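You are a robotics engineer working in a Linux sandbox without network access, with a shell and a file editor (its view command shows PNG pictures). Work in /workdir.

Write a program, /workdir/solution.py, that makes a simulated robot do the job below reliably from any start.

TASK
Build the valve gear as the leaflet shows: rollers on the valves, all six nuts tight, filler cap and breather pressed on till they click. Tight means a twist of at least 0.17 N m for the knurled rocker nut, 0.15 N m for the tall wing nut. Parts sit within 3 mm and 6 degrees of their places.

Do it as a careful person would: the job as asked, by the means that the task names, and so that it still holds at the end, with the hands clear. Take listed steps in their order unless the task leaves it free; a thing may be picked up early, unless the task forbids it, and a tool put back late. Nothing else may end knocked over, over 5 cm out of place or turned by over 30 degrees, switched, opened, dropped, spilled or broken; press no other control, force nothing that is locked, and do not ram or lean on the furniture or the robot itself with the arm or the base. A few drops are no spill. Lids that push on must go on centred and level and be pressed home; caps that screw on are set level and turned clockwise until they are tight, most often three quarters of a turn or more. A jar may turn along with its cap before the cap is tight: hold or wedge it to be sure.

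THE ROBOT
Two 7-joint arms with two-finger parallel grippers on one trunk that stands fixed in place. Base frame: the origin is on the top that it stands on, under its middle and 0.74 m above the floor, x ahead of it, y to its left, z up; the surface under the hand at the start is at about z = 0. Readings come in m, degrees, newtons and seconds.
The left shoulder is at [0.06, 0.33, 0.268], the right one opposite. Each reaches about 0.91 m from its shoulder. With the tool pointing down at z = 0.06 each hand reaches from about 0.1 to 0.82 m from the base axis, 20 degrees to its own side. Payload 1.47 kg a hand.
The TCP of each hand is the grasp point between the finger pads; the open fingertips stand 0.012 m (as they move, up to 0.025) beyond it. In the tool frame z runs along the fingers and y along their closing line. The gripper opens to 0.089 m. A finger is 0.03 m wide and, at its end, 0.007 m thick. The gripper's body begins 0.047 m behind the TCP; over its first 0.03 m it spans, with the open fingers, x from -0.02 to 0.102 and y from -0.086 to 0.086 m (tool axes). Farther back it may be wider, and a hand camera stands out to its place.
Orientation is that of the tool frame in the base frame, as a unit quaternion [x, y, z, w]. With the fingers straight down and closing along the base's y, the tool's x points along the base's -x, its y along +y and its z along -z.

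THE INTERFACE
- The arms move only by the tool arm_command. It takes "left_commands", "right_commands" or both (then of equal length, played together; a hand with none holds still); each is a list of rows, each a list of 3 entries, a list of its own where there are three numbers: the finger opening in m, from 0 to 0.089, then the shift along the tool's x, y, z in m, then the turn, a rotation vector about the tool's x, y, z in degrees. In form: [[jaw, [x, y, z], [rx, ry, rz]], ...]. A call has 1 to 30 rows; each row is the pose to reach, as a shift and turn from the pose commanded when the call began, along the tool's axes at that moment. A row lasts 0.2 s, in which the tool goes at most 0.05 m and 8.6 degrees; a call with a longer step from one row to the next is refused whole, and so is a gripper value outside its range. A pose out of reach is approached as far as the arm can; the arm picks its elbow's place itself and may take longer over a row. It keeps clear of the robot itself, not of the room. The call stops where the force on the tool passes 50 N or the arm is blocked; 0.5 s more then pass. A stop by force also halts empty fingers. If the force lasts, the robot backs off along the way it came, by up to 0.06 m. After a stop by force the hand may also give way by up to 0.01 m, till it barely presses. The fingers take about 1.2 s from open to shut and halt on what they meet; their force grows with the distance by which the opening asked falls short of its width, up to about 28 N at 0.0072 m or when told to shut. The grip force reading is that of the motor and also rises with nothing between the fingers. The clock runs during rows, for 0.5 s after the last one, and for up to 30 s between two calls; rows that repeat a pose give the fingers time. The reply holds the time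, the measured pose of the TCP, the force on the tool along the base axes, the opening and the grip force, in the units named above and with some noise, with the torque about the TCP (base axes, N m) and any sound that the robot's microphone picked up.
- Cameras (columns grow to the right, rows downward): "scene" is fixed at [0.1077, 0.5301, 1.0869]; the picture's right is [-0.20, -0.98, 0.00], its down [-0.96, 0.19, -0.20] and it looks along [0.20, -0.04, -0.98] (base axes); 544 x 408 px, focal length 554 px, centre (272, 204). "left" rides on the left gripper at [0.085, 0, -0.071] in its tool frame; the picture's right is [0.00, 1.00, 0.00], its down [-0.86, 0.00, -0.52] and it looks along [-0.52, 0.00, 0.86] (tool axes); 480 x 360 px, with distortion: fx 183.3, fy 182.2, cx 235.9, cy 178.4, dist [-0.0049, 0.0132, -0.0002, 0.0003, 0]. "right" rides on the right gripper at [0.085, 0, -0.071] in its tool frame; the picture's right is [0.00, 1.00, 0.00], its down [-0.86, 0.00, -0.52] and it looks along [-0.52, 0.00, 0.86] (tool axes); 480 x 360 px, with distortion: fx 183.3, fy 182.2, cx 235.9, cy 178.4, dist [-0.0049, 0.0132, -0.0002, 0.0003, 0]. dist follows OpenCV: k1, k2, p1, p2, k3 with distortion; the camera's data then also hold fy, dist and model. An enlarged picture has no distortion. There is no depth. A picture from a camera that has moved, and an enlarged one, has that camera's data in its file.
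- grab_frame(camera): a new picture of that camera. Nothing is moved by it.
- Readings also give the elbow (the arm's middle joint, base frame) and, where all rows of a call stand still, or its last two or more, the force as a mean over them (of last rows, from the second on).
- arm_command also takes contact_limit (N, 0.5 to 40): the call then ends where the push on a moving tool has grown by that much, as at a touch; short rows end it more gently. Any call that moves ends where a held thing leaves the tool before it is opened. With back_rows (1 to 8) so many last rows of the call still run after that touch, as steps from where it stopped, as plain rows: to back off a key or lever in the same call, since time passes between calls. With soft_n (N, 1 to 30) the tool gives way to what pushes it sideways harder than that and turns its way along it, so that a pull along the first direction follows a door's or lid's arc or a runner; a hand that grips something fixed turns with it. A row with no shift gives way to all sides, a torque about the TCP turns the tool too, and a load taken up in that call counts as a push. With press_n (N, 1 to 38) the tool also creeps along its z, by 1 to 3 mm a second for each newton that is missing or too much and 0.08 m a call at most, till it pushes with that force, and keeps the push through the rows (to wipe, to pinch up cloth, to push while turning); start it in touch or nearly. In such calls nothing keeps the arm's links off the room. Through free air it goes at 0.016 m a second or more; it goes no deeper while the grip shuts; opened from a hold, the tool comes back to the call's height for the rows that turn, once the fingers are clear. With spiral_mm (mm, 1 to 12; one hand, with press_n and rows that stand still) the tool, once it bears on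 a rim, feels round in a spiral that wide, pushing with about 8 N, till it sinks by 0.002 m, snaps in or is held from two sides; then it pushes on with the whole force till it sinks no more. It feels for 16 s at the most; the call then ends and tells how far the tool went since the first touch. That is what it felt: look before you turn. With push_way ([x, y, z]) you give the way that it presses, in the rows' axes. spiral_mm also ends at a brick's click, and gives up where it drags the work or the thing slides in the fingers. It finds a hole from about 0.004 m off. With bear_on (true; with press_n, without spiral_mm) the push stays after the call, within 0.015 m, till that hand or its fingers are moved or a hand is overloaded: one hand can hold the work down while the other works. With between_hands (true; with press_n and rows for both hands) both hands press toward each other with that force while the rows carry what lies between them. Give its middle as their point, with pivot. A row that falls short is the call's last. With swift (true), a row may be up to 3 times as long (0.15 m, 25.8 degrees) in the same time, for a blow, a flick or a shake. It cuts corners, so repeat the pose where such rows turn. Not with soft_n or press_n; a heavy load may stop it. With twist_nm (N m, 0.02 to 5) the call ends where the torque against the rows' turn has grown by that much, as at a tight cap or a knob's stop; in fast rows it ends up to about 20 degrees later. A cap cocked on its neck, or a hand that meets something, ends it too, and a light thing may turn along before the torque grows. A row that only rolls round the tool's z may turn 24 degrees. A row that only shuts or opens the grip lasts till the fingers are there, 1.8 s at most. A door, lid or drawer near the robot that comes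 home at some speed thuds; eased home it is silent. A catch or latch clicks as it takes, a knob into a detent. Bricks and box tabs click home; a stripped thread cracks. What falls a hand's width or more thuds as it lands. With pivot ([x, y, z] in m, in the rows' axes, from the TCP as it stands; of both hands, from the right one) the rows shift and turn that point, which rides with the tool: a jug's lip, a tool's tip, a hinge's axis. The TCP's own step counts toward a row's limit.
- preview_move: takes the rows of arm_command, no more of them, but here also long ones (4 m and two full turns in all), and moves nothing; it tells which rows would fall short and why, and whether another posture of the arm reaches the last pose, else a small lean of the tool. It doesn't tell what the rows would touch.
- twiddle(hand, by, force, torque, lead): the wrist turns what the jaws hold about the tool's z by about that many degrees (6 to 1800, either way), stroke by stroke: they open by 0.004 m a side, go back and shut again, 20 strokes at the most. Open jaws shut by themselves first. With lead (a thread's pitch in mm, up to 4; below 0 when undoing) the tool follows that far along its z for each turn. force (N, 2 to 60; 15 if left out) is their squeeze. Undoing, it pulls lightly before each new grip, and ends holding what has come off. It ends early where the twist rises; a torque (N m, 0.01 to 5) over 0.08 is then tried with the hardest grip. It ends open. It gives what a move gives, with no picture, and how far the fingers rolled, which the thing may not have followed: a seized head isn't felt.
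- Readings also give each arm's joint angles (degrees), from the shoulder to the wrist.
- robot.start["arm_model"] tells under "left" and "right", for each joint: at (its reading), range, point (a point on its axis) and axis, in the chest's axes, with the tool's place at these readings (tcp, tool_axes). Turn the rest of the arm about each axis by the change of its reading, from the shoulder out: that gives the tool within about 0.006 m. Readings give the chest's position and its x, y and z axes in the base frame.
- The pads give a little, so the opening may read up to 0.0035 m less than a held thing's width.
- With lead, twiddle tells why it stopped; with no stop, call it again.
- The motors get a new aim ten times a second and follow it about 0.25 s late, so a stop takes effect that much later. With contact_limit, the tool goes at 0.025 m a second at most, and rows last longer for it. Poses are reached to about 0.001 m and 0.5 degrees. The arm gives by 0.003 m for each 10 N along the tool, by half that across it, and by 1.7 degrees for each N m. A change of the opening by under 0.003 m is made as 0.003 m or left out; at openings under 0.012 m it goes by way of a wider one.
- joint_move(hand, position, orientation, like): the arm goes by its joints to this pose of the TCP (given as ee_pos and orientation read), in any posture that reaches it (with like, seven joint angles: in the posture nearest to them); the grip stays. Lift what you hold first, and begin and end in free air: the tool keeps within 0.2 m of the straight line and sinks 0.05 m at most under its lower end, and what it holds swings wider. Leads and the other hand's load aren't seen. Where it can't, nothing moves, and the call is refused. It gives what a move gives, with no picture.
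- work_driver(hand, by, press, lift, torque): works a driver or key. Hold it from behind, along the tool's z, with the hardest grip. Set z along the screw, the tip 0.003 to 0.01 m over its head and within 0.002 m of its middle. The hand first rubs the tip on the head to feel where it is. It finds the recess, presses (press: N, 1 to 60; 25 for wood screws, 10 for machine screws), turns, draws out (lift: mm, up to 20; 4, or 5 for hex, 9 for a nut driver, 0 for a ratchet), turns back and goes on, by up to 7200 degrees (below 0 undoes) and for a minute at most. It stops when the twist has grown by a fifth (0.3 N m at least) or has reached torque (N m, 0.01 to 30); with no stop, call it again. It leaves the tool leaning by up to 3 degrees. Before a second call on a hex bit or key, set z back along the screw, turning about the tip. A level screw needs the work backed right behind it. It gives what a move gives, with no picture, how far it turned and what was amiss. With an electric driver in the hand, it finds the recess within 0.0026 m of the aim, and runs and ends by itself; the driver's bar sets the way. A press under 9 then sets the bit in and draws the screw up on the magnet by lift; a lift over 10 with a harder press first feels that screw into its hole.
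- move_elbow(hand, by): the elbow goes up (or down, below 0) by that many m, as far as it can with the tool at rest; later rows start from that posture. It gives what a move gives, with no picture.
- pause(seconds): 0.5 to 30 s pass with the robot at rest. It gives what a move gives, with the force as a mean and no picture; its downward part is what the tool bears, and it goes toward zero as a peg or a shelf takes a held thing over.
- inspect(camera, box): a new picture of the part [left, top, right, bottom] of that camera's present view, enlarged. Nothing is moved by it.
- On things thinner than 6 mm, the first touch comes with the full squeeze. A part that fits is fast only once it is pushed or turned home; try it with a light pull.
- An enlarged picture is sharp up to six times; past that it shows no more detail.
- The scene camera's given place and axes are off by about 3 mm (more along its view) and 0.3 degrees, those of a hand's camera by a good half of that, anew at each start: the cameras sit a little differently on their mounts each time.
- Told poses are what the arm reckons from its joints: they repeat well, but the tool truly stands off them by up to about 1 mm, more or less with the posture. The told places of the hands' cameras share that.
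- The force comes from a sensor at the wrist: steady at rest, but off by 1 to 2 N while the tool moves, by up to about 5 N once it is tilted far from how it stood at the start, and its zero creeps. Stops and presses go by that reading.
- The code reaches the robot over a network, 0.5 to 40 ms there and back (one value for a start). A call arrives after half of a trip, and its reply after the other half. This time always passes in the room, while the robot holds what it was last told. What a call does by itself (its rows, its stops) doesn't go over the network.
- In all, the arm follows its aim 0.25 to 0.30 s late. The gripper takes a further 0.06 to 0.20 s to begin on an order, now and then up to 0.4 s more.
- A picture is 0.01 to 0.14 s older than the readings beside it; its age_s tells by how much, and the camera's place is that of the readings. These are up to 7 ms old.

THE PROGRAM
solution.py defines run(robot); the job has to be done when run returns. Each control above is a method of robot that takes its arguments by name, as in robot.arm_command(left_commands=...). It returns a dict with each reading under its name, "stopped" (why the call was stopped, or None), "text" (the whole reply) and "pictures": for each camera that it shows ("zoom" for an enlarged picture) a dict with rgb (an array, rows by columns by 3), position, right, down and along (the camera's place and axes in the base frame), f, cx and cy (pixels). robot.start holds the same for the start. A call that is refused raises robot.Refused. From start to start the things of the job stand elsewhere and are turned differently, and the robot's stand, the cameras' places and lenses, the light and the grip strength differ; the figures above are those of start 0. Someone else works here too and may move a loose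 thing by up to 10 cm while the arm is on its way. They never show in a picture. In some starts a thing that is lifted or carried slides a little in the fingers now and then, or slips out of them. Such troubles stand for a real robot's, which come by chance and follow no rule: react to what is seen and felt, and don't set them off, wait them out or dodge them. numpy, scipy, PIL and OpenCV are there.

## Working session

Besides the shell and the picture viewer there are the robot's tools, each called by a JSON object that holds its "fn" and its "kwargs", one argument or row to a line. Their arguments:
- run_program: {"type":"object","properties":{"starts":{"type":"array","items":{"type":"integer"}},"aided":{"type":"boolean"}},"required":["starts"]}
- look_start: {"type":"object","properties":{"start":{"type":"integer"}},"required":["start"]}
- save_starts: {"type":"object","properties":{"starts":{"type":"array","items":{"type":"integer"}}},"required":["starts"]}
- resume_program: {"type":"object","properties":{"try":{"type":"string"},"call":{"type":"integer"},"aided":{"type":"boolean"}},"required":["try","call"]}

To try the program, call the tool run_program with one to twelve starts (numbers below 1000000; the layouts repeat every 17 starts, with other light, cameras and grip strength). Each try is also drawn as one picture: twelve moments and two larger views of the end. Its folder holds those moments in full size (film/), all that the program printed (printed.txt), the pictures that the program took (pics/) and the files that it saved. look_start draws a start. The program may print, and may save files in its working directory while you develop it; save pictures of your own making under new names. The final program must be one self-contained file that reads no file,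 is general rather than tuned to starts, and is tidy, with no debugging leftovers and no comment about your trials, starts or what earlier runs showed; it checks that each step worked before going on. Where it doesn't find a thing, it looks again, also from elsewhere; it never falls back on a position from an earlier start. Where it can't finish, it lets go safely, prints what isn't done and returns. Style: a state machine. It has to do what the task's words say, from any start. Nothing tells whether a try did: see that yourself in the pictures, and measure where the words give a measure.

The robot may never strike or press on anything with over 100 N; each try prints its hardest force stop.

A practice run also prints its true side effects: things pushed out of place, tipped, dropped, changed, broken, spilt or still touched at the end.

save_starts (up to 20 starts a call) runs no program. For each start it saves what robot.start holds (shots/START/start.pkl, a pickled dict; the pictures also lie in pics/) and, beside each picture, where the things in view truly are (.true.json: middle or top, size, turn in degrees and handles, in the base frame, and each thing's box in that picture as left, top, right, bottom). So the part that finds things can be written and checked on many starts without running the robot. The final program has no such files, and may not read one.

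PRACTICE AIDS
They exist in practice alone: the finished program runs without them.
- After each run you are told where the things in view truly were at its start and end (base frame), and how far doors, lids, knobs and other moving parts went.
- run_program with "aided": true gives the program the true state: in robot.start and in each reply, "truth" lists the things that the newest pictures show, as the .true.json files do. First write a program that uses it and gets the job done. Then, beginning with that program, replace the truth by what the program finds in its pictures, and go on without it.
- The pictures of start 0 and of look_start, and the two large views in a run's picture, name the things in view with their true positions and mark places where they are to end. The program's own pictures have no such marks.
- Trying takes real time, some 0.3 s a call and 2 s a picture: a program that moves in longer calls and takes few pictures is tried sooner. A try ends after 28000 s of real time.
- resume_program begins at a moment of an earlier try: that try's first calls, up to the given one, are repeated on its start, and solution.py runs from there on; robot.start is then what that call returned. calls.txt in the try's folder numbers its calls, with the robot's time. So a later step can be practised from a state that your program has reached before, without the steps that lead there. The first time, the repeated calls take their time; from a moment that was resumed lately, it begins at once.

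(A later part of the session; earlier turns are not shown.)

```bash
cd /workdir && cat dev/src/40_vision.py dev/src/45_bench.py dev/src/47_search.py
```

```text
# ---------------------------------------------------------------- pictures

class Picture:
    """A picture of the hand camera, with the tool's pose and opening; `mount` corrects the told camera frame."""

    def __init__(self, data, tool, width, mount):
        self.rgb = np.asarray(data["rgb"], np.uint8)
        u, _, vt = np.linalg.svd(np.array([data["right"], data["down"], data["along"]], float).T)
        self.told = pose(carry(tool, CAMERA[:3, 3]), u @ vt)
        self.T, self.hand = self.told @ mount, gripper(round(width / MM)).at(tool)
        self.f = np.array([data["f"], data.get("fy", data["f"])], float)
        self.middle = np.array([data["cx"], data["cy"]], float) - 0.5
        self.dist = data.get("dist")
        self.size, self.spreads = np.array(self.rgb.shape[1::-1]), {}

    @property
    def eye(self):
        return self.T[:3, 3]

    def project(self, points):
        v = (np.asarray(points) - self.eye) @ self.T[:3, :3]
        xy = v[..., :2] / np.maximum(v[..., 2:], 1e-3)
        if self.dist is not None:
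            r2 = np.minimum((xy ** 2).sum(-1, keepdims=True), 4.0)
            xy = xy * (1 + r2 * (self.dist[0] + r2 * self.dist[1]))
        return xy * self.f + self.middle

    def ray(self, pixel):
        return unit(self.T[:3, :3] @ np.append((np.asarray(pixel) - self.middle) / self.f, 1))

    def on_level(self, pixel, height):
        """The point at that height which a pixel shows."""
        ray = self.ray(pixel)
        return self.eye + ray * (height - self.eye[2]) / min(ray[2], -0.05)

    def inside(self, pixels, border=3):
        return ((pixels >= border) & (pixels <= self.size - 1 - border)).all(-1)

    def scale(self, point):
        """Pixels to the metre at that point."""
        return self.f[0] / max((point - self.eye) @ self.T[:3, 2], 0.02)

    def blockers(self, others):
        return self.hand if others is None else others + self.hand

    @cached_property
    def tones(self):
        """The picture on a logarithmic scale, on which edges count alike in light and in shade."""
        return np.log(cv2.GaussianBlur(self.rgb.astype(np.float32), (0, 0), 0.9) + 18)

    @cached_property
    def tints(self):
        """How well each pixel suits each colour, from 0 to 1; colours are judged against the bench's green."""
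        r, g, b = cv2.split(np.log(cv2.GaussianBlur(self.rgb.astype(np.float32), (0, 0), 1.0) + 8))
        hues = np.dstack([r - g, g - b, (r + g + b) / 3])
        bare = (r - g < 0.06) & (g - b > 0.15) & (g - b < 0.5) & (2 * g - r - b > 0.24) & (g > 3.8)
        hues = hues - (np.median(hues[bare], 0) if bare.sum() > 3000 else BENCH_GREEN)
        local = cv2.blur(cv2.blur(np.dstack([hues * bare[..., None], bare]), (61, 61)), (61, 61))
        warm, yellow, light = cv2.split(hues - local[..., :3] / (local[..., 3:] + 0.03))
        green = (ramp(yellow - warm, -0.22, -0.12) * ramp(yellow, 0.22, 0.12) * ramp(light, -1.4, -1.0)
                 * ramp(light, 0.4, 0.25))
        grey = (1 - green) * ramp(yellow, 0.25, 0.1) * ramp(warm, 0.5, 0.35)
        golden = ramp(yellow, 0.12, 0.25) * ramp(yellow - 1.3 * warm, -0.05, 0.1)
        dark, bright = grey * ramp(light, 0.3, 0.1), ramp(light, 0.15, 0.3)
        return {"green": green, "steel": grey, "dark": dark, "black": dark, "cream": grey * ramp(light, -0.1, 0.2),
                "gold": np.maximum(golden, 0.35 + 0.5 * bright - 0.35 * dark), "yellow": golden,
                "blue": grey * ramp(yellow, 0.1, -0.35), "red": ramp(warm - yellow, 0.3, 0.6),
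                "cork": ramp(warm, 0.17, 0.27) * ramp(yellow - 0.45 * warm, -0.12, 0.0) * (1 - golden)}

    @cached_property
    def ridges(self):
        """Thin lines along the edges, as two channels that hold twice the edge's direction."""
        gx, gy = (cv2.Sobel(self.tones, cv2.CV_32F, dx, 1 - dx, scale=0.125) for dx in (1, 0))
        xx, yy, xy = (gx * gx).sum(2), (gy * gy).sum(2), (gx * gy).sum(2)
        power, way = xx + yy, 0.5 * np.arctan2(2 * xy, xx - yy)
        here = np.dstack(np.meshgrid(*map(np.arange, self.size)))
        across = np.dstack([np.cos(way), np.sin(way)])
        crest = (power >= sample(power, here + across)) & (power > sample(power, here - across))
        weight = crest * np.abs(across).max(2) / (power + EDGE_CONTRAST ** 2)
        return np.dstack([(xx - yy) * weight, 2 * xy * weight]).astype(np.float32)

    def spread_ridges(self, sigma):
        sigma = max(0.8, round(sigma * 2) / 2)
        if sigma not in self.spreads:
            blurred = cv2.GaussianBlur(self.ridges, (0, 0), sigma) * np.float32(2.6 * sigma)
            self.spreads[sigma] = blurred / np.maximum(1, np.linalg.norm(blurred, axis=2, keepdims=True))
        return self.spreads[sigma]

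    def outline(self, shape, T, others=None):
        """The shape's visible edge points, their pixels and the edges' normals in the picture."""
        points, tangents = shape.edges_seen(T, self.eye, self.blockers(others))
        pixels = self.project(points)
        along = self.project(points + 0.1 * MM * tangents) - pixels
        keep = self.inside(pixels) & (np.linalg.norm(along, axis=1) > 0.02 * MM * self.scale(T[:3, 3]))
        return points[keep], pixels[keep], unit(along[keep]) @ np.array([[0, 1], [-1, 0]])

    def edges_across(self, pixels, normals, tolerance):
        """For each pixel, the offset along its normal of the likeliest edge, and a weight from 0 to 1."""
        n = int(np.clip(np.ceil(2.5 * tolerance) + 2, 4, 30))
        offsets = np.arange(-n, n + 1) * max(1.0, 2.5 * tolerance / (n - 2))
        line = pixels[:, None] + offsets[:, None] * normals[:, None]
        aside = 1.5 * normals[:, None, ::-1] * (1, -1)
        left, middle, right = (sample(self.tones, line + k * aside) for k in (-1, 0, 1))
        profile = (left + middle + right) / 3
        across = np.linalg.norm(profile[:, 2:] - profile[:, :-2], axis=2) / (offsets[2] - offsets[0])
        along = np.linalg.norm(right - left, axis=2)[:, 2:-2] / 3
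        before, peak, after = across[:, :-2], across[:, 1:-1], across[:, 2:]
        where = offsets[2:-2] + (offsets[1] - offsets[0]) * np.clip(
            0.5 * (before - after) / np.minimum(before - 2 * peak + after, -1e-9), -0.5, 0.5)
        strength = (peak >= before) & (peak > after)
        strength = strength * peak ** 2 / (peak ** 2 + EDGE_CONTRAST ** 2 + 3 * along ** 2)
        merit = strength * (peak + 1e-9) ** 0.25 * np.exp(-0.5 * (where / tolerance) ** 2)
        best = np.arange(len(pixels)), merit.argmax(1)
        return where[best], strength[best] * np.exp(-0.5 * (where[best] / tolerance) ** 2)


EDGE_CONTRAST = 0.04
BENCH_GREEN = np.float32([-0.03, 0.31, 4.7])


def ramp(value, zero, one):
    return np.clip((value - zero) / (one - zero), 0, 1)


def sample(image, pixels):
    at = np.asarray(pixels, np.float32)
    return cv2.remap(image, at[..., 0], at[..., 1], cv2.INTER_LINEAR, borderMode=cv2.BORDER_REPLICATE)


# ---------------------------------------------------------------- fitting a shape to pictures

def edge_equations(picture, shape, T, others, tolerance):
    """Normal equations for a small move of the shape about its centre."""
    centre = carry(T, shape.centre)
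    points, pixels, normals = picture.outline(shape, T, others)
    if len(points) < 6:
        return np.zeros((6, 6)), np.zeros(6)
    scale = picture.scale(centre)
    offsets, weights = picture.edges_across(pixels, normals, max(tolerance * scale, 0.9))
    slope = np.stack([((picture.project(points + 1e-5 * a) - pixels) * normals).sum(1) for a in (X, Y, Z)], 1) / 1e-5
    J = np.hstack([slope, np.cross(points - centre, slope)])
    noise = max(0.5, 0.2 * MM * scale) ** 2 * max(1.0, len(points) / 40)
    return (J.T * weights) @ J / noise, (J.T * weights) @ offsets / noise


def stiffness(slack, axes=np.eye(3)):
    """The weight of a belief that a pose is right to within slack (3 lengths in mm, 3 angles) along some axes."""
    B = np.kron(np.eye(2), axes[:3, :3])
    return B @ np.diag(1 / np.append(np.array(slack[:3]) * MM, np.radians(slack[3:])) ** 2) @ B.T


def difference(T, start, shape):
    return np.append(carry(T, shape.centre) - carry(start, shape.centre), np.radians(spin_of(T @ inverse(start))))


def refine(pictures, shape, T, belief, others=None, prior=None, tolerances=(1.5, 1.0, 0.7, 0.5, 0.35, 0.35)):
    """Moves the shape from T till its edges lie on those in the pictures, looking ever less far (mm) for them."""
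    prior = T if prior is None else prior
    for tolerance in tolerances:
        A, b = (sum(v) for v in zip(*(edge_equations(p, shape, T, others, tolerance * MM) for p in pictures)))
        T = nudge(T, np.linalg.solve(A + belief, b - belief @ difference(T, prior, shape)), carry(T, shape.centre))
    return T


def box_of_shifts(reach, step, axes=np.eye(3)):
    """A grid of shifts out to reach (three lengths, mm) along some axes."""
    ranges = [np.arange(-int(r / step), int(r / step) + 1) * step * MM for r in reach]
    return np.stack(np.meshgrid(*ranges), -1).reshape(-1, 3) @ axes[:3, :3].T


STAY = np.zeros((1, 3))


def edge_lengths(pixels, normals, every, width):
    """The length of edge (pixels) that every so many points stand for; edges that coincide are counted once."""
    at = (pixels / width).astype(np.float32)
    ways = np.column_stack([normals[:, 0] ** 2 - normals[:, 1] ** 2, 2 * normals[:, 0] * normals[:, 1]]).astype(np.float32)
    apart = (at[::every] ** 2).sum(1)[:, None] + (at ** 2).sum(1) - 2 * at[::every] @ at.T
    crowd = (np.maximum(0, 1 - apart) * np.maximum(0, ways[::every] @ ways.T)).sum(1)
    return every * width * 4 / 3 / crowd, ways[::every]


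def edge_scores(picture, shape, T, shifts, blur, others):
    """For each shift of the shape, the length of its edges that lie on the picture's; and the length in view."""
    centre = carry(T, shape.centre)
    _, pixels, normals = picture.outline(shape, T, others)
    if not len(pixels):
        return np.zeros(len(shifts)), 0
    every, scale = max(1, len(pixels) // 140), picture.scale(centre)
    lengths, ways = edge_lengths(pixels, normals, every, max(1.4 * shape.step, 1.6 * blur) * scale)
    moves = picture.project(centre + shifts) - picture.project(centre)
    found = sample(picture.spread_ridges(blur * scale), moves[:, None] + pixels[::every])
    return found.reshape(len(shifts), -1) @ (ways * lengths[:, None]).ravel() / scale, lengths.sum() / scale


def edges_found(picture, shape, T, others):
    """The length of the shape's edges that lie closely on the picture's, and the length in view."""
    _, pixels, normals = picture.outline(shape, T, others)
    if not len(pixels):
        return 0.0, 0.0
    scale = picture.scale(carry(T, shape.centre))
    lengths = edge_lengths(pixels, normals, 1, 1.4 * shape.step * scale)[0] / scale
    return picture.edges_across(pixels, normals, max(0.9, 0.5 * MM * scale))[1] @ lengths, lengths.sum()


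def tint_scores(picture, shape, T, shifts, others):
    """For each shift of the shape, the area of its skin that has the right colour; and the area in view."""
    centre = carry(T, shape.centre)
    points, colours, weights = shape.skin_seen(T, picture.eye, picture.blockers(others))
    pixels = picture.project(points)
    weights = weights * picture.inside(pixels) * (1.4 * shape.step) ** 2
    every = max(1, len(points) // (100 if len(shifts) > 1 else 2000))
    moves, scores = picture.project(centre + shifts) - picture.project(centre), np.zeros(len(shifts))
    for colour in set(colours[::every]):
        which = np.nonzero(colours[::every] == colour)[0] * every
        scores += sample(picture.tints[colour], moves[:, None] + pixels[which]) @ weights[which]
    return scores * weights.sum() / max(weights[::every].sum(), 1e-12), weights.sum()


def merit(edges, length, tint, area):
    """How much a shape explains of a picture, in millimetres of edge."""
    return (edges - 0.25 * length) / MM + 0.25 * (tint - 0.5 * area) / MM ** 2


def merits(pictures, shape, T, shifts, blur, others):
    return sum(merit(*edge_scores(p, shape, T, shifts, blur * MM, others), *tint_scores(p, shape, T, shifts, others))
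               for p in pictures)


def slide(pictures, shape, T, shifts, blur, others=None):
    """T moved by whichever of the shifts suits the edges best."""
    scores = sum(edge_scores(p, shape, T, shifts, blur * MM, others)[0] for p in pictures)
    return pose(shifts[np.argmax(scores)]) @ T


def calibrate(pictures, station):
    """Fits the head's pose and the error in the camera's mounting to pictures of the head from several sides."""
    prior = shift(*station[:2, 3]) @ turn(Z, yaw_of(station))
    A, b = np.zeros((12, 12)), np.zeros(12)
    A[:6, :6], A[6:, 6:] = stiffness((50, 50, 0.5, 0.15, 0.15, 5)), stiffness((1.7, 1.7, 1.7, 0.2, 0.2, 0.2))
    for picture in pictures:
        T = slide([picture], HEAD, station, box_of_shifts((7, 7, 0), 1), 1.2)
        T = refine([picture], HEAD, T, stiffness((5, 5, 3, 0.3, 0.3, 1)))
        measured = edge_equations(picture, HEAD, T, None, 0.4 * MM)[0]
        weight = np.linalg.inv(np.linalg.inv(measured + np.eye(6)) + np.linalg.inv(stiffness((0.6,) * 3 + (0.1,) * 3)))
        R, arm = picture.told[:3, :3], carry(T, HEAD.centre) - picture.eye
        J = np.hstack([np.eye(6), -np.block([[R, np.cross(R.T, arm).T], [np.zeros((3, 3)), R]])])
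        A, b = A + J.T @ weight @ J, b + J.T @ weight @ difference(T, prior, HEAD)
        say('  head view', picture.name, show(T))  #DBG
    answer = np.linalg.solve(A, b)
    return nudge(prior, answer[:6], carry(prior, HEAD.centre)), nudge(pose(), answer[6:], np.zeros(3))


# ---------------------------------------------------------------- what is known to be on the bench

@dataclass(eq=False)
class Part:
    kind: Kind
    T: np.ndarray
    clarity: float = 0.0  # how plainly it showed when it was found
    measured: bool = False
    fitted: bool = False
    setbacks: int = 0
    failed_grasps: list = field(default_factory=list)

    @property
    def shape(self):
        return self.kind.shape

    @property
    def centre(self):
        return carry(self.T, self.shape.centre)


class Bench:
    """The station's pose, the parts found so far and the robot's own fixed pieces."""

    def __init__(self, feet):
        self.feet, self.station, self.parts = feet, None, []
        self.mirages = []  # places at which a closer look showed nothing
        base = [drum(0, 0, 126, (0, 12), "steel"), drum(0, 0, 96, (12, 300), "steel"),
                block((-108, -40), (-30, 30), (0, 45), "steel")]
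        self.robot = Shape([drum(0, 0, 90, (0, 110), "steel")]
                           + [moved(pose(foot), solid) for foot in feet for solid in base], step=6)

    def bodies(self, *but):
        """The shapes and poses of all things but some parts or fixed shapes."""
        fixed = [(shape, self.station) for shape in (HEAD, HOLDER, TRAY, RACK, LEAFLET)
                 if self.station is not None and shape not in but]
        return [(self.robot, pose())] + fixed + [(p.shape, p.T) for p in self.parts if p not in but]

    def solids(self, *but):
        return sum((shape.solids.at(T) for shape, T in self.bodies(*but)), Solids.of([]))

    def loose(self, kind=None):
        return [part for part in self.parts if not part.fitted and kind in (None, part.kind)]

    def neighbours(self, part, within):
        """The loose parts that come so near to a part, the nearest first."""
        solids = part.shape.solids.at(part.T)
        gaps = {other: solids.distance(carry(other.T, other.shape.cloud[::5])).min() for other in self.loose()}
        return sorted((other for other in gaps if other is not part and gaps[other] < within), key=gaps.get)

    def missing(self):
        return [kind for kind in LEAFLET_ORDER if sum(part.kind is kind for part in self.parts) < len(kind.seats)]

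    def covers(self, points):
        """Which points lie on this station's share of the bench."""
        x, y, _ = carry(inverse(self.station), points).T
        return ((x > -0.33) & (x < np.where(y < 0.22, 0.245, 0.32)) & (y > -0.33) & (y < 0.4)
                & (self.robot.solids.distance(points) > 0.004))

    def floor(self, point):
        """The height of the bench, or of the plate on it, under a point."""
        plates = Solids.of([HEAD.list[0], HEAD.list[2], HOLDER.list[0], *TRAY.list[:5], *RACK.list[:3]]).at(self.station)
        under = (np.abs(plates.local(point[None]))[:, 0, :2] < plates.half[:, :2]).all(1)
        return max((plates.frames[:, 2, 3] + plates.half[:, 2])[under], default=0.0)

    def levelled(self, shape, T):
        """The pose nearest to T in which the shape lies squarely on the floor under it."""
        up = max(np.vstack([T[:3, :3].T, -T[:3, :3].T]), key=lambda axis: axis[2])
        T = centred(shape, swung(up, Z) @ pose(axes=T[:3, :3]), carry(T, shape.centre))
        return shift(z=self.floor(carry(T, shape.centre)) - carry(T, shape.cloud)[:, 2].min()) @ T

    def resting(self, shape, turned, picture, pixel):
        """The pose of a shape, turned so, whose centre a pixel shows if it lies on the floor."""
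        height = carry(turned, shape.centre)[2] - carry(turned, shape.cloud)[:, 2].min()
        floor = self.floor(picture.on_level(pixel, height + 0.01))
        return centred(shape, turned, picture.on_level(pixel, height + floor * (floor < 0.03)))

    def obstacles(self, *but):
        return Obstacles([carry(T, shape.cloud) for shape, T in self.bodies(*but)])


class Obstacles:
    """Points on the surfaces of things, to measure gaps against."""

    def __init__(self, clouds):
        self.clouds = [(cloud, cloud.min(0), cloud.max(0)) for cloud in clouds]

    def gap(self, solids, most=0.02):
        """The gap between the solids and the nearest thing, the bench top included, up to most."""
        extent = (np.abs(solids.frames[:, :3, :3]) * solids.half[:, None]).sum(2)
        low, high = solids.frames[:, :3, 3] - extent, solids.frames[:, :3, 3] + extent
        gap = min(most, low[:, 2].min())
        for cloud, cloud_low, cloud_high in self.clouds:
            close = ((low - most < cloud_high) & (high + most > cloud_low)).all(1)
            if close.any():
                inside = ((cloud > low[close].min(0) - most) & (cloud < high[close].max(0) + most)).all(1)
                if inside.any():
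                    gap = min(gap, solids[close].distances(cloud[inside]).min())
        return gap


# ---------------------------------------------------------------- finding things in pictures

def sweep(picture, patches, places):
    """The likeliest poses, over some places and all headings, of patches: points that should be bright in an image."""
    guesses = []
    for yaw in range(-180, 180, 10):
        scores = 0
        for points, image in patches:
            pixels = picture.project(places[:, None] + carry(turn(Z, yaw), points))
            scores = scores + (sample(image, pixels) * picture.inside(pixels)).mean(1) / len(patches)
        guesses.append((scores.max(), pose(places[scores.argmax()]) @ turn(Z, yaw)))
    return sorted(guesses, key=lambda guess: -guess[0])


def find_station(picture):
    """The station's pose in a wide picture, or None: first by its light and dark plates, then by their edges."""
    pattern = np.array([(x, y, 1) for x in (-0.8, 0, 0.8) for y in (-0.8, -0.3, 0.3, 0.8)])
    patches = [(carry(plate.T, pattern * plate.half), picture.tints[plate.colour])
               for plate in (HEAD.list[2], HOLDER.list[0], TRAY.list[0])]
    beside = [(x, y, 0) for x in (-0.09, 0.09) for y in np.arange(-0.3, 0.31, 0.1)]
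    guesses = sweep(picture, patches + [(beside, picture.tints["green"])], box_of_shifts((240, 560, 0), 10) + (0.36, 0.2, 0))
    shifts, found = box_of_shifts((24, 24, 0), 3), []
    for _, guess in guesses[:3]:
        for T in (guess @ turn(Z, d) for d in (-4, -2, 0, 2, 4)):
            scores = merits([picture], STATION, T, shifts, 3, None)
            found.append((scores.max(), pose(shifts[scores.argmax()]) @ T))
    fit = Fit.of([picture], STATION, max(found, key=lambda f: f[0])[1], stiffness((5, 5, 1, 0.2, 0.2, 2)), None,
                 tolerances=(3, 2, 1.5, 1.5))
    say('station', fit)  #DBG
    return fit.T if fit.edges > 0.3 and fit.tint > 0.6 else None


def centred(shape, turned, centre):
    return pose(centre - turned[:3, :3] @ shape.centre, turned[:3, :3])


def headings(kind, rest):
    """A way of lying, in steps round the vertical."""
    if kind.is_round and abs(rest[2, 2]) > 0.5:
        return [rest]
    step = min(15.0, np.degrees(5 * MM / kind.shape.reach))
    return [turn(Z, yaw) @ rest for yaw in np.arange(0, 180 if len(kind.twins) > 1 else 360, step)]


def about_centre(shape, T, vector):
    return nudge(T, np.append(np.zeros(3), np.radians(vector)), carry(T, shape.centre))


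def best_shifts(pictures, shape, poses, shifts, blur, others, count):
    """The best few of the poses, each moved by the shift that suits it."""
    found = []
    for T in poses:
        scores = merits(pictures, shape, T, shifts, blur, others)
        found.append((scores.max(), pose(shifts[scores.argmax()]) @ T))
    return [T for _, T in sorted(found, key=lambda f: -f[0])[:count]]


@dataclass
class Fit:
    """A pose of a shape, with how much it explains and the shares of its edges and colour that are there."""
    T: np.ndarray
    merit: float
    edges: float
    tint: float

    @staticmethod
    def at(pictures, shape, T, others):
        edges, length, tint, area = np.sum([(*edges_found(p, shape, T, others), scores[0], area) for p in pictures
                                            for scores, area in [tint_scores(p, shape, T, STAY, others)]], 0)
        return Fit(T, merit(edges, length, tint, area), edges / max(length, 0.04), tint / max(area, 5e-5))

    @staticmethod
    def of(pictures, shape, T, belief, others, **options):
        return Fit.at(pictures, shape, refine(pictures, shape, T, belief, others, **options), others)

    @property
    def is_good(self):
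        return self.edges > 0.4 and self.tint > 0.4

    def __repr__(self): return f'<{show(self.T)} m{self.merit:.0f} e{self.edges:.2f} t{self.tint:.2f}>'  #DBG


def best_of(fits):
    return max(fits, key=lambda fit: fit.merit)


def rough_fit(picture, kind, pixel, reach, bench, others):
    """The best pose of a part that lies flat about where a pixel of one picture points."""
    step, shape, poses = max(2.0, reach / 7), kind.shape, []
    for rest in kind.rests:
        lying = [bench.resting(shape, turned, picture, pixel) for turned in headings(kind, rest)]
        poses += best_shifts([picture], shape, lying, box_of_shifts((reach, reach, 0), step), 0.7 * step, others, 2)
    belief = stiffness((4, 4, 1 + 0.05 * shape.reach / MM, 3, 3, 8))
    return best_of(Fit.of([picture], shape, T, belief, others, tolerances=(2, 1.5, 1, 0.8)) for T in poses)


def full_fit(pictures, kind, centre, bench, others):
    """The best pose of a part near a point, whichever way it lies or leans, from pictures of several sides."""
    shape, fits = kind.shape, []
    for rest in kind.rests:
        poses = [centred(shape, turned, centre) for turned in headings(kind, rest)]
        poses = best_shifts(pictures, shape, poses, box_of_shifts((7.5, 7.5, 7.5), 2.5), 1.7, others, 3)
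        if kind is ROCKERS:
            poses = [poses[0], about_centre(shape, poses[0], 180 * Z)]
        for T in poses:
            leaning = [about_centre(shape, T, spin(Z * way) @ X * lean) for lean in kind.leans for way in range(0, 360, 45)]
            fits += [Fit.of(pictures, shape, start, stiffness((5, 5, 5, 12, 12, 12)), others, tolerances=(2, 1.4, 1, 0.7))
                     for start in [T] + best_shifts(pictures, shape, leaning, box_of_shifts((3, 3, 3), 1.5), 1, others, 2)]
    return polished(pictures, shape, [fit.T for fit in sorted(fits, key=lambda fit: -fit.merit)[:3]], bench, others)


def polished(pictures, shape, poses, bench, others):
    """The best close fit from some poses; lying squarely on the floor is preferred where it explains as much."""
    free = best_of(Fit.of(pictures, shape, T, stiffness((5, 5, 5, 12, 12, 12)), others,
                          tolerances=(1, 0.7, 0.5, 0.5, 0.4)) for T in poses)
    flat = Fit.of(pictures, shape, bench.levelled(shape, free.T), stiffness((2, 2, 0.5, 0.3, 0.3, 3)), others,
                  tolerances=(1, 0.6, 0.4, 0.4))
    return flat if flat.merit > 0.94 * free.merit else free


def silhouette(picture, solids, grown=0.0):
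    """The polygons that some solids cover in a picture."""
    around = np.radians(np.arange(15, 360, 30))
    ring = np.column_stack([np.cos(around), np.sin(around), 0 * around])
    for frame, half, radius in zip(solids.frames, solids.half, solids.radius):
        rim = np.sign(ring) * (half - radius) + (radius + grown) * ring
        points = carry(frame, np.vstack([rim + (half[2] + grown) * Z, rim - (half[2] + grown) * Z]))
        points = points[(points - picture.eye) @ picture.T[:3, 2] > 0.01]
        yield cv2.convexHull(np.clip(picture.project(points), -9000, 9000).astype(np.int32)) if len(points) else None


def unexplained(picture, bench):
    """The pixels that show neither the bench top nor anything known on it."""
    odd = 1 - picture.tints["green"]
    for shape in (RACK, TRAY, HOLDER):
        for solid, polygon in zip(shape.list, silhouette(picture, shape.solids.at(bench.station))):
            if polygon is not None:
                inside = cv2.fillConvexPoly(np.zeros(odd.shape, np.uint8), polygon, 1) > 0
                odd[inside] = np.minimum(1 - picture.tints["green"], 1 - picture.tints[solid.colour])[inside]
    known = sum((part.shape.solids.at(part.T) for part in bench.parts),
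                bench.robot.solids + (LEAFLET.solids + HEAD.solids).at(bench.station) + picture.hand)
    odd = (odd > 0.5).astype(np.uint8)
    for polygon in silhouette(picture, known, 2.5 * MM):
        if polygon is not None:
            cv2.fillConvexPoly(odd, polygon, 0)
    return odd


def blobs(picture, mask, thinnest):
    """The middle pixel and the diagonal (mm) of each blob in a mask that is no thinner than so many millimetres."""
    size = 2 * int(thinnest * MM * picture.f[0] / picture.eye[2] / 2) + 1
    mask = cv2.morphologyEx(mask, cv2.MORPH_OPEN, cv2.getStructuringElement(cv2.MORPH_ELLIPSE, (size, size)))
    for contour in cv2.findContours(mask, cv2.RETR_EXTERNAL, cv2.CHAIN_APPROX_SIMPLE)[0]:
        middle, sides, _ = cv2.minAreaRect(contour)
        if picture.inside(contour[:, 0], 1).all():
            yield np.array(middle), span(sides) / picture.scale(picture.on_level(middle, 0.01)) / MM


def rings_on_plates(picture, bench):
    """Pixels at which a nut's outline shows on or beside the dark plates, where its colour does not stand out."""
    shifts, others = box_of_shifts((24, 24, 0), 1.5), bench.solids()
    for x, y in itertools.product(np.arange(-0.06, 0.22, 0.045), np.arange(-0.3, 0.32, 0.045)):
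        centre = carry(bench.station, (x, y, 0))
        T = pose(centre + min(bench.floor(centre), 0.022) * Z)
        if picture.inside(picture.project(T[:3, 3]), -20):
            scores, length = edge_scores(picture, NUT, T, shifts, 1.0 * MM, None)
            top = carry(T, (0, 0, 0.015)) + shifts[scores.argmax()]
            if length > 0.04 and scores.max() > 0.4 * length and not others.hide(top[None], picture.eye)[0]:
                yield picture.project(top - 0.0075 * Z)


def spot(picture, bench, kinds):
    """Adds to the bench the parts of these kinds that the picture shows and that are not yet known."""
    tried = []

    def attempt(pixel, length, choice):
        if (not choice or any(span(pixel, p) < 3 and k == choice for p, k in tried)
                or not bench.covers(picture.on_level(pixel, 0.01)[None])[0]):
            return False
        tried.append((pixel, choice))
        others = bench.solids()
        fits = {kind: rough_fit(picture, kind, pixel, 6 + min(20.0, abs(length / 2 - kind.shape.reach / MM)), bench, others)
                for kind in choice}
        kind, fit = max(fits.items(), key=lambda item: item[1].merit * item[1].is_good)
        centre = carry(fit.T, kind.shape.centre)
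        taken = [part.centre for part in bench.parts if not part.fitted] + bench.mirages
        new = fit.is_good and all(span(centre[:2], other[:2]) > 0.01 for other in taken)
        say('   spot', picture.name, pixel.round(), round(length), kind.name, fit, new)  #DBG
        if new:
            bench.parts.append(Part(kind, fit.T, fit.edges * fit.tint))
        return new

    small = [k for k in kinds if k.shape.reach < 0.05]
    for kind in (k for k in kinds if k not in small):
        points, normals, colours, _ = kind.shape.skin
        points = points[(normals[:, 2] > 0.9) & (colours == kind.tint)]
        places = carry(bench.station, box_of_shifts((330, 400, 0), 10))
        places = places[bench.covers(places) & picture.inside(picture.project(places))]
        image = cv2.blur(unexplained(picture, bench) * picture.tints[kind.tint], (5, 5))
        if len(places) and image.sum() > 100:
            score, T = sweep(picture, [(points[::len(points) // 50] + 0.005 * Z, image)], places)[0]
            if score > 0.4:
                attempt(picture.project(carry(T, kind.shape.centre)), 2 * kind.shape.reach / MM + 16, [kind])
    for _ in range(3):
        if not any([attempt(pixel, length, [k for k in small if length > k.shape.reach / MM])
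                    for pixel, length in blobs(picture, unexplained(picture, bench), 5) if 16 < length < 140]):
            break
    if NUTS in kinds:
        for pixel in list(rings_on_plates(picture, bench)):
            attempt(pixel, 2 * NUT.reach / MM, [NUTS])
```

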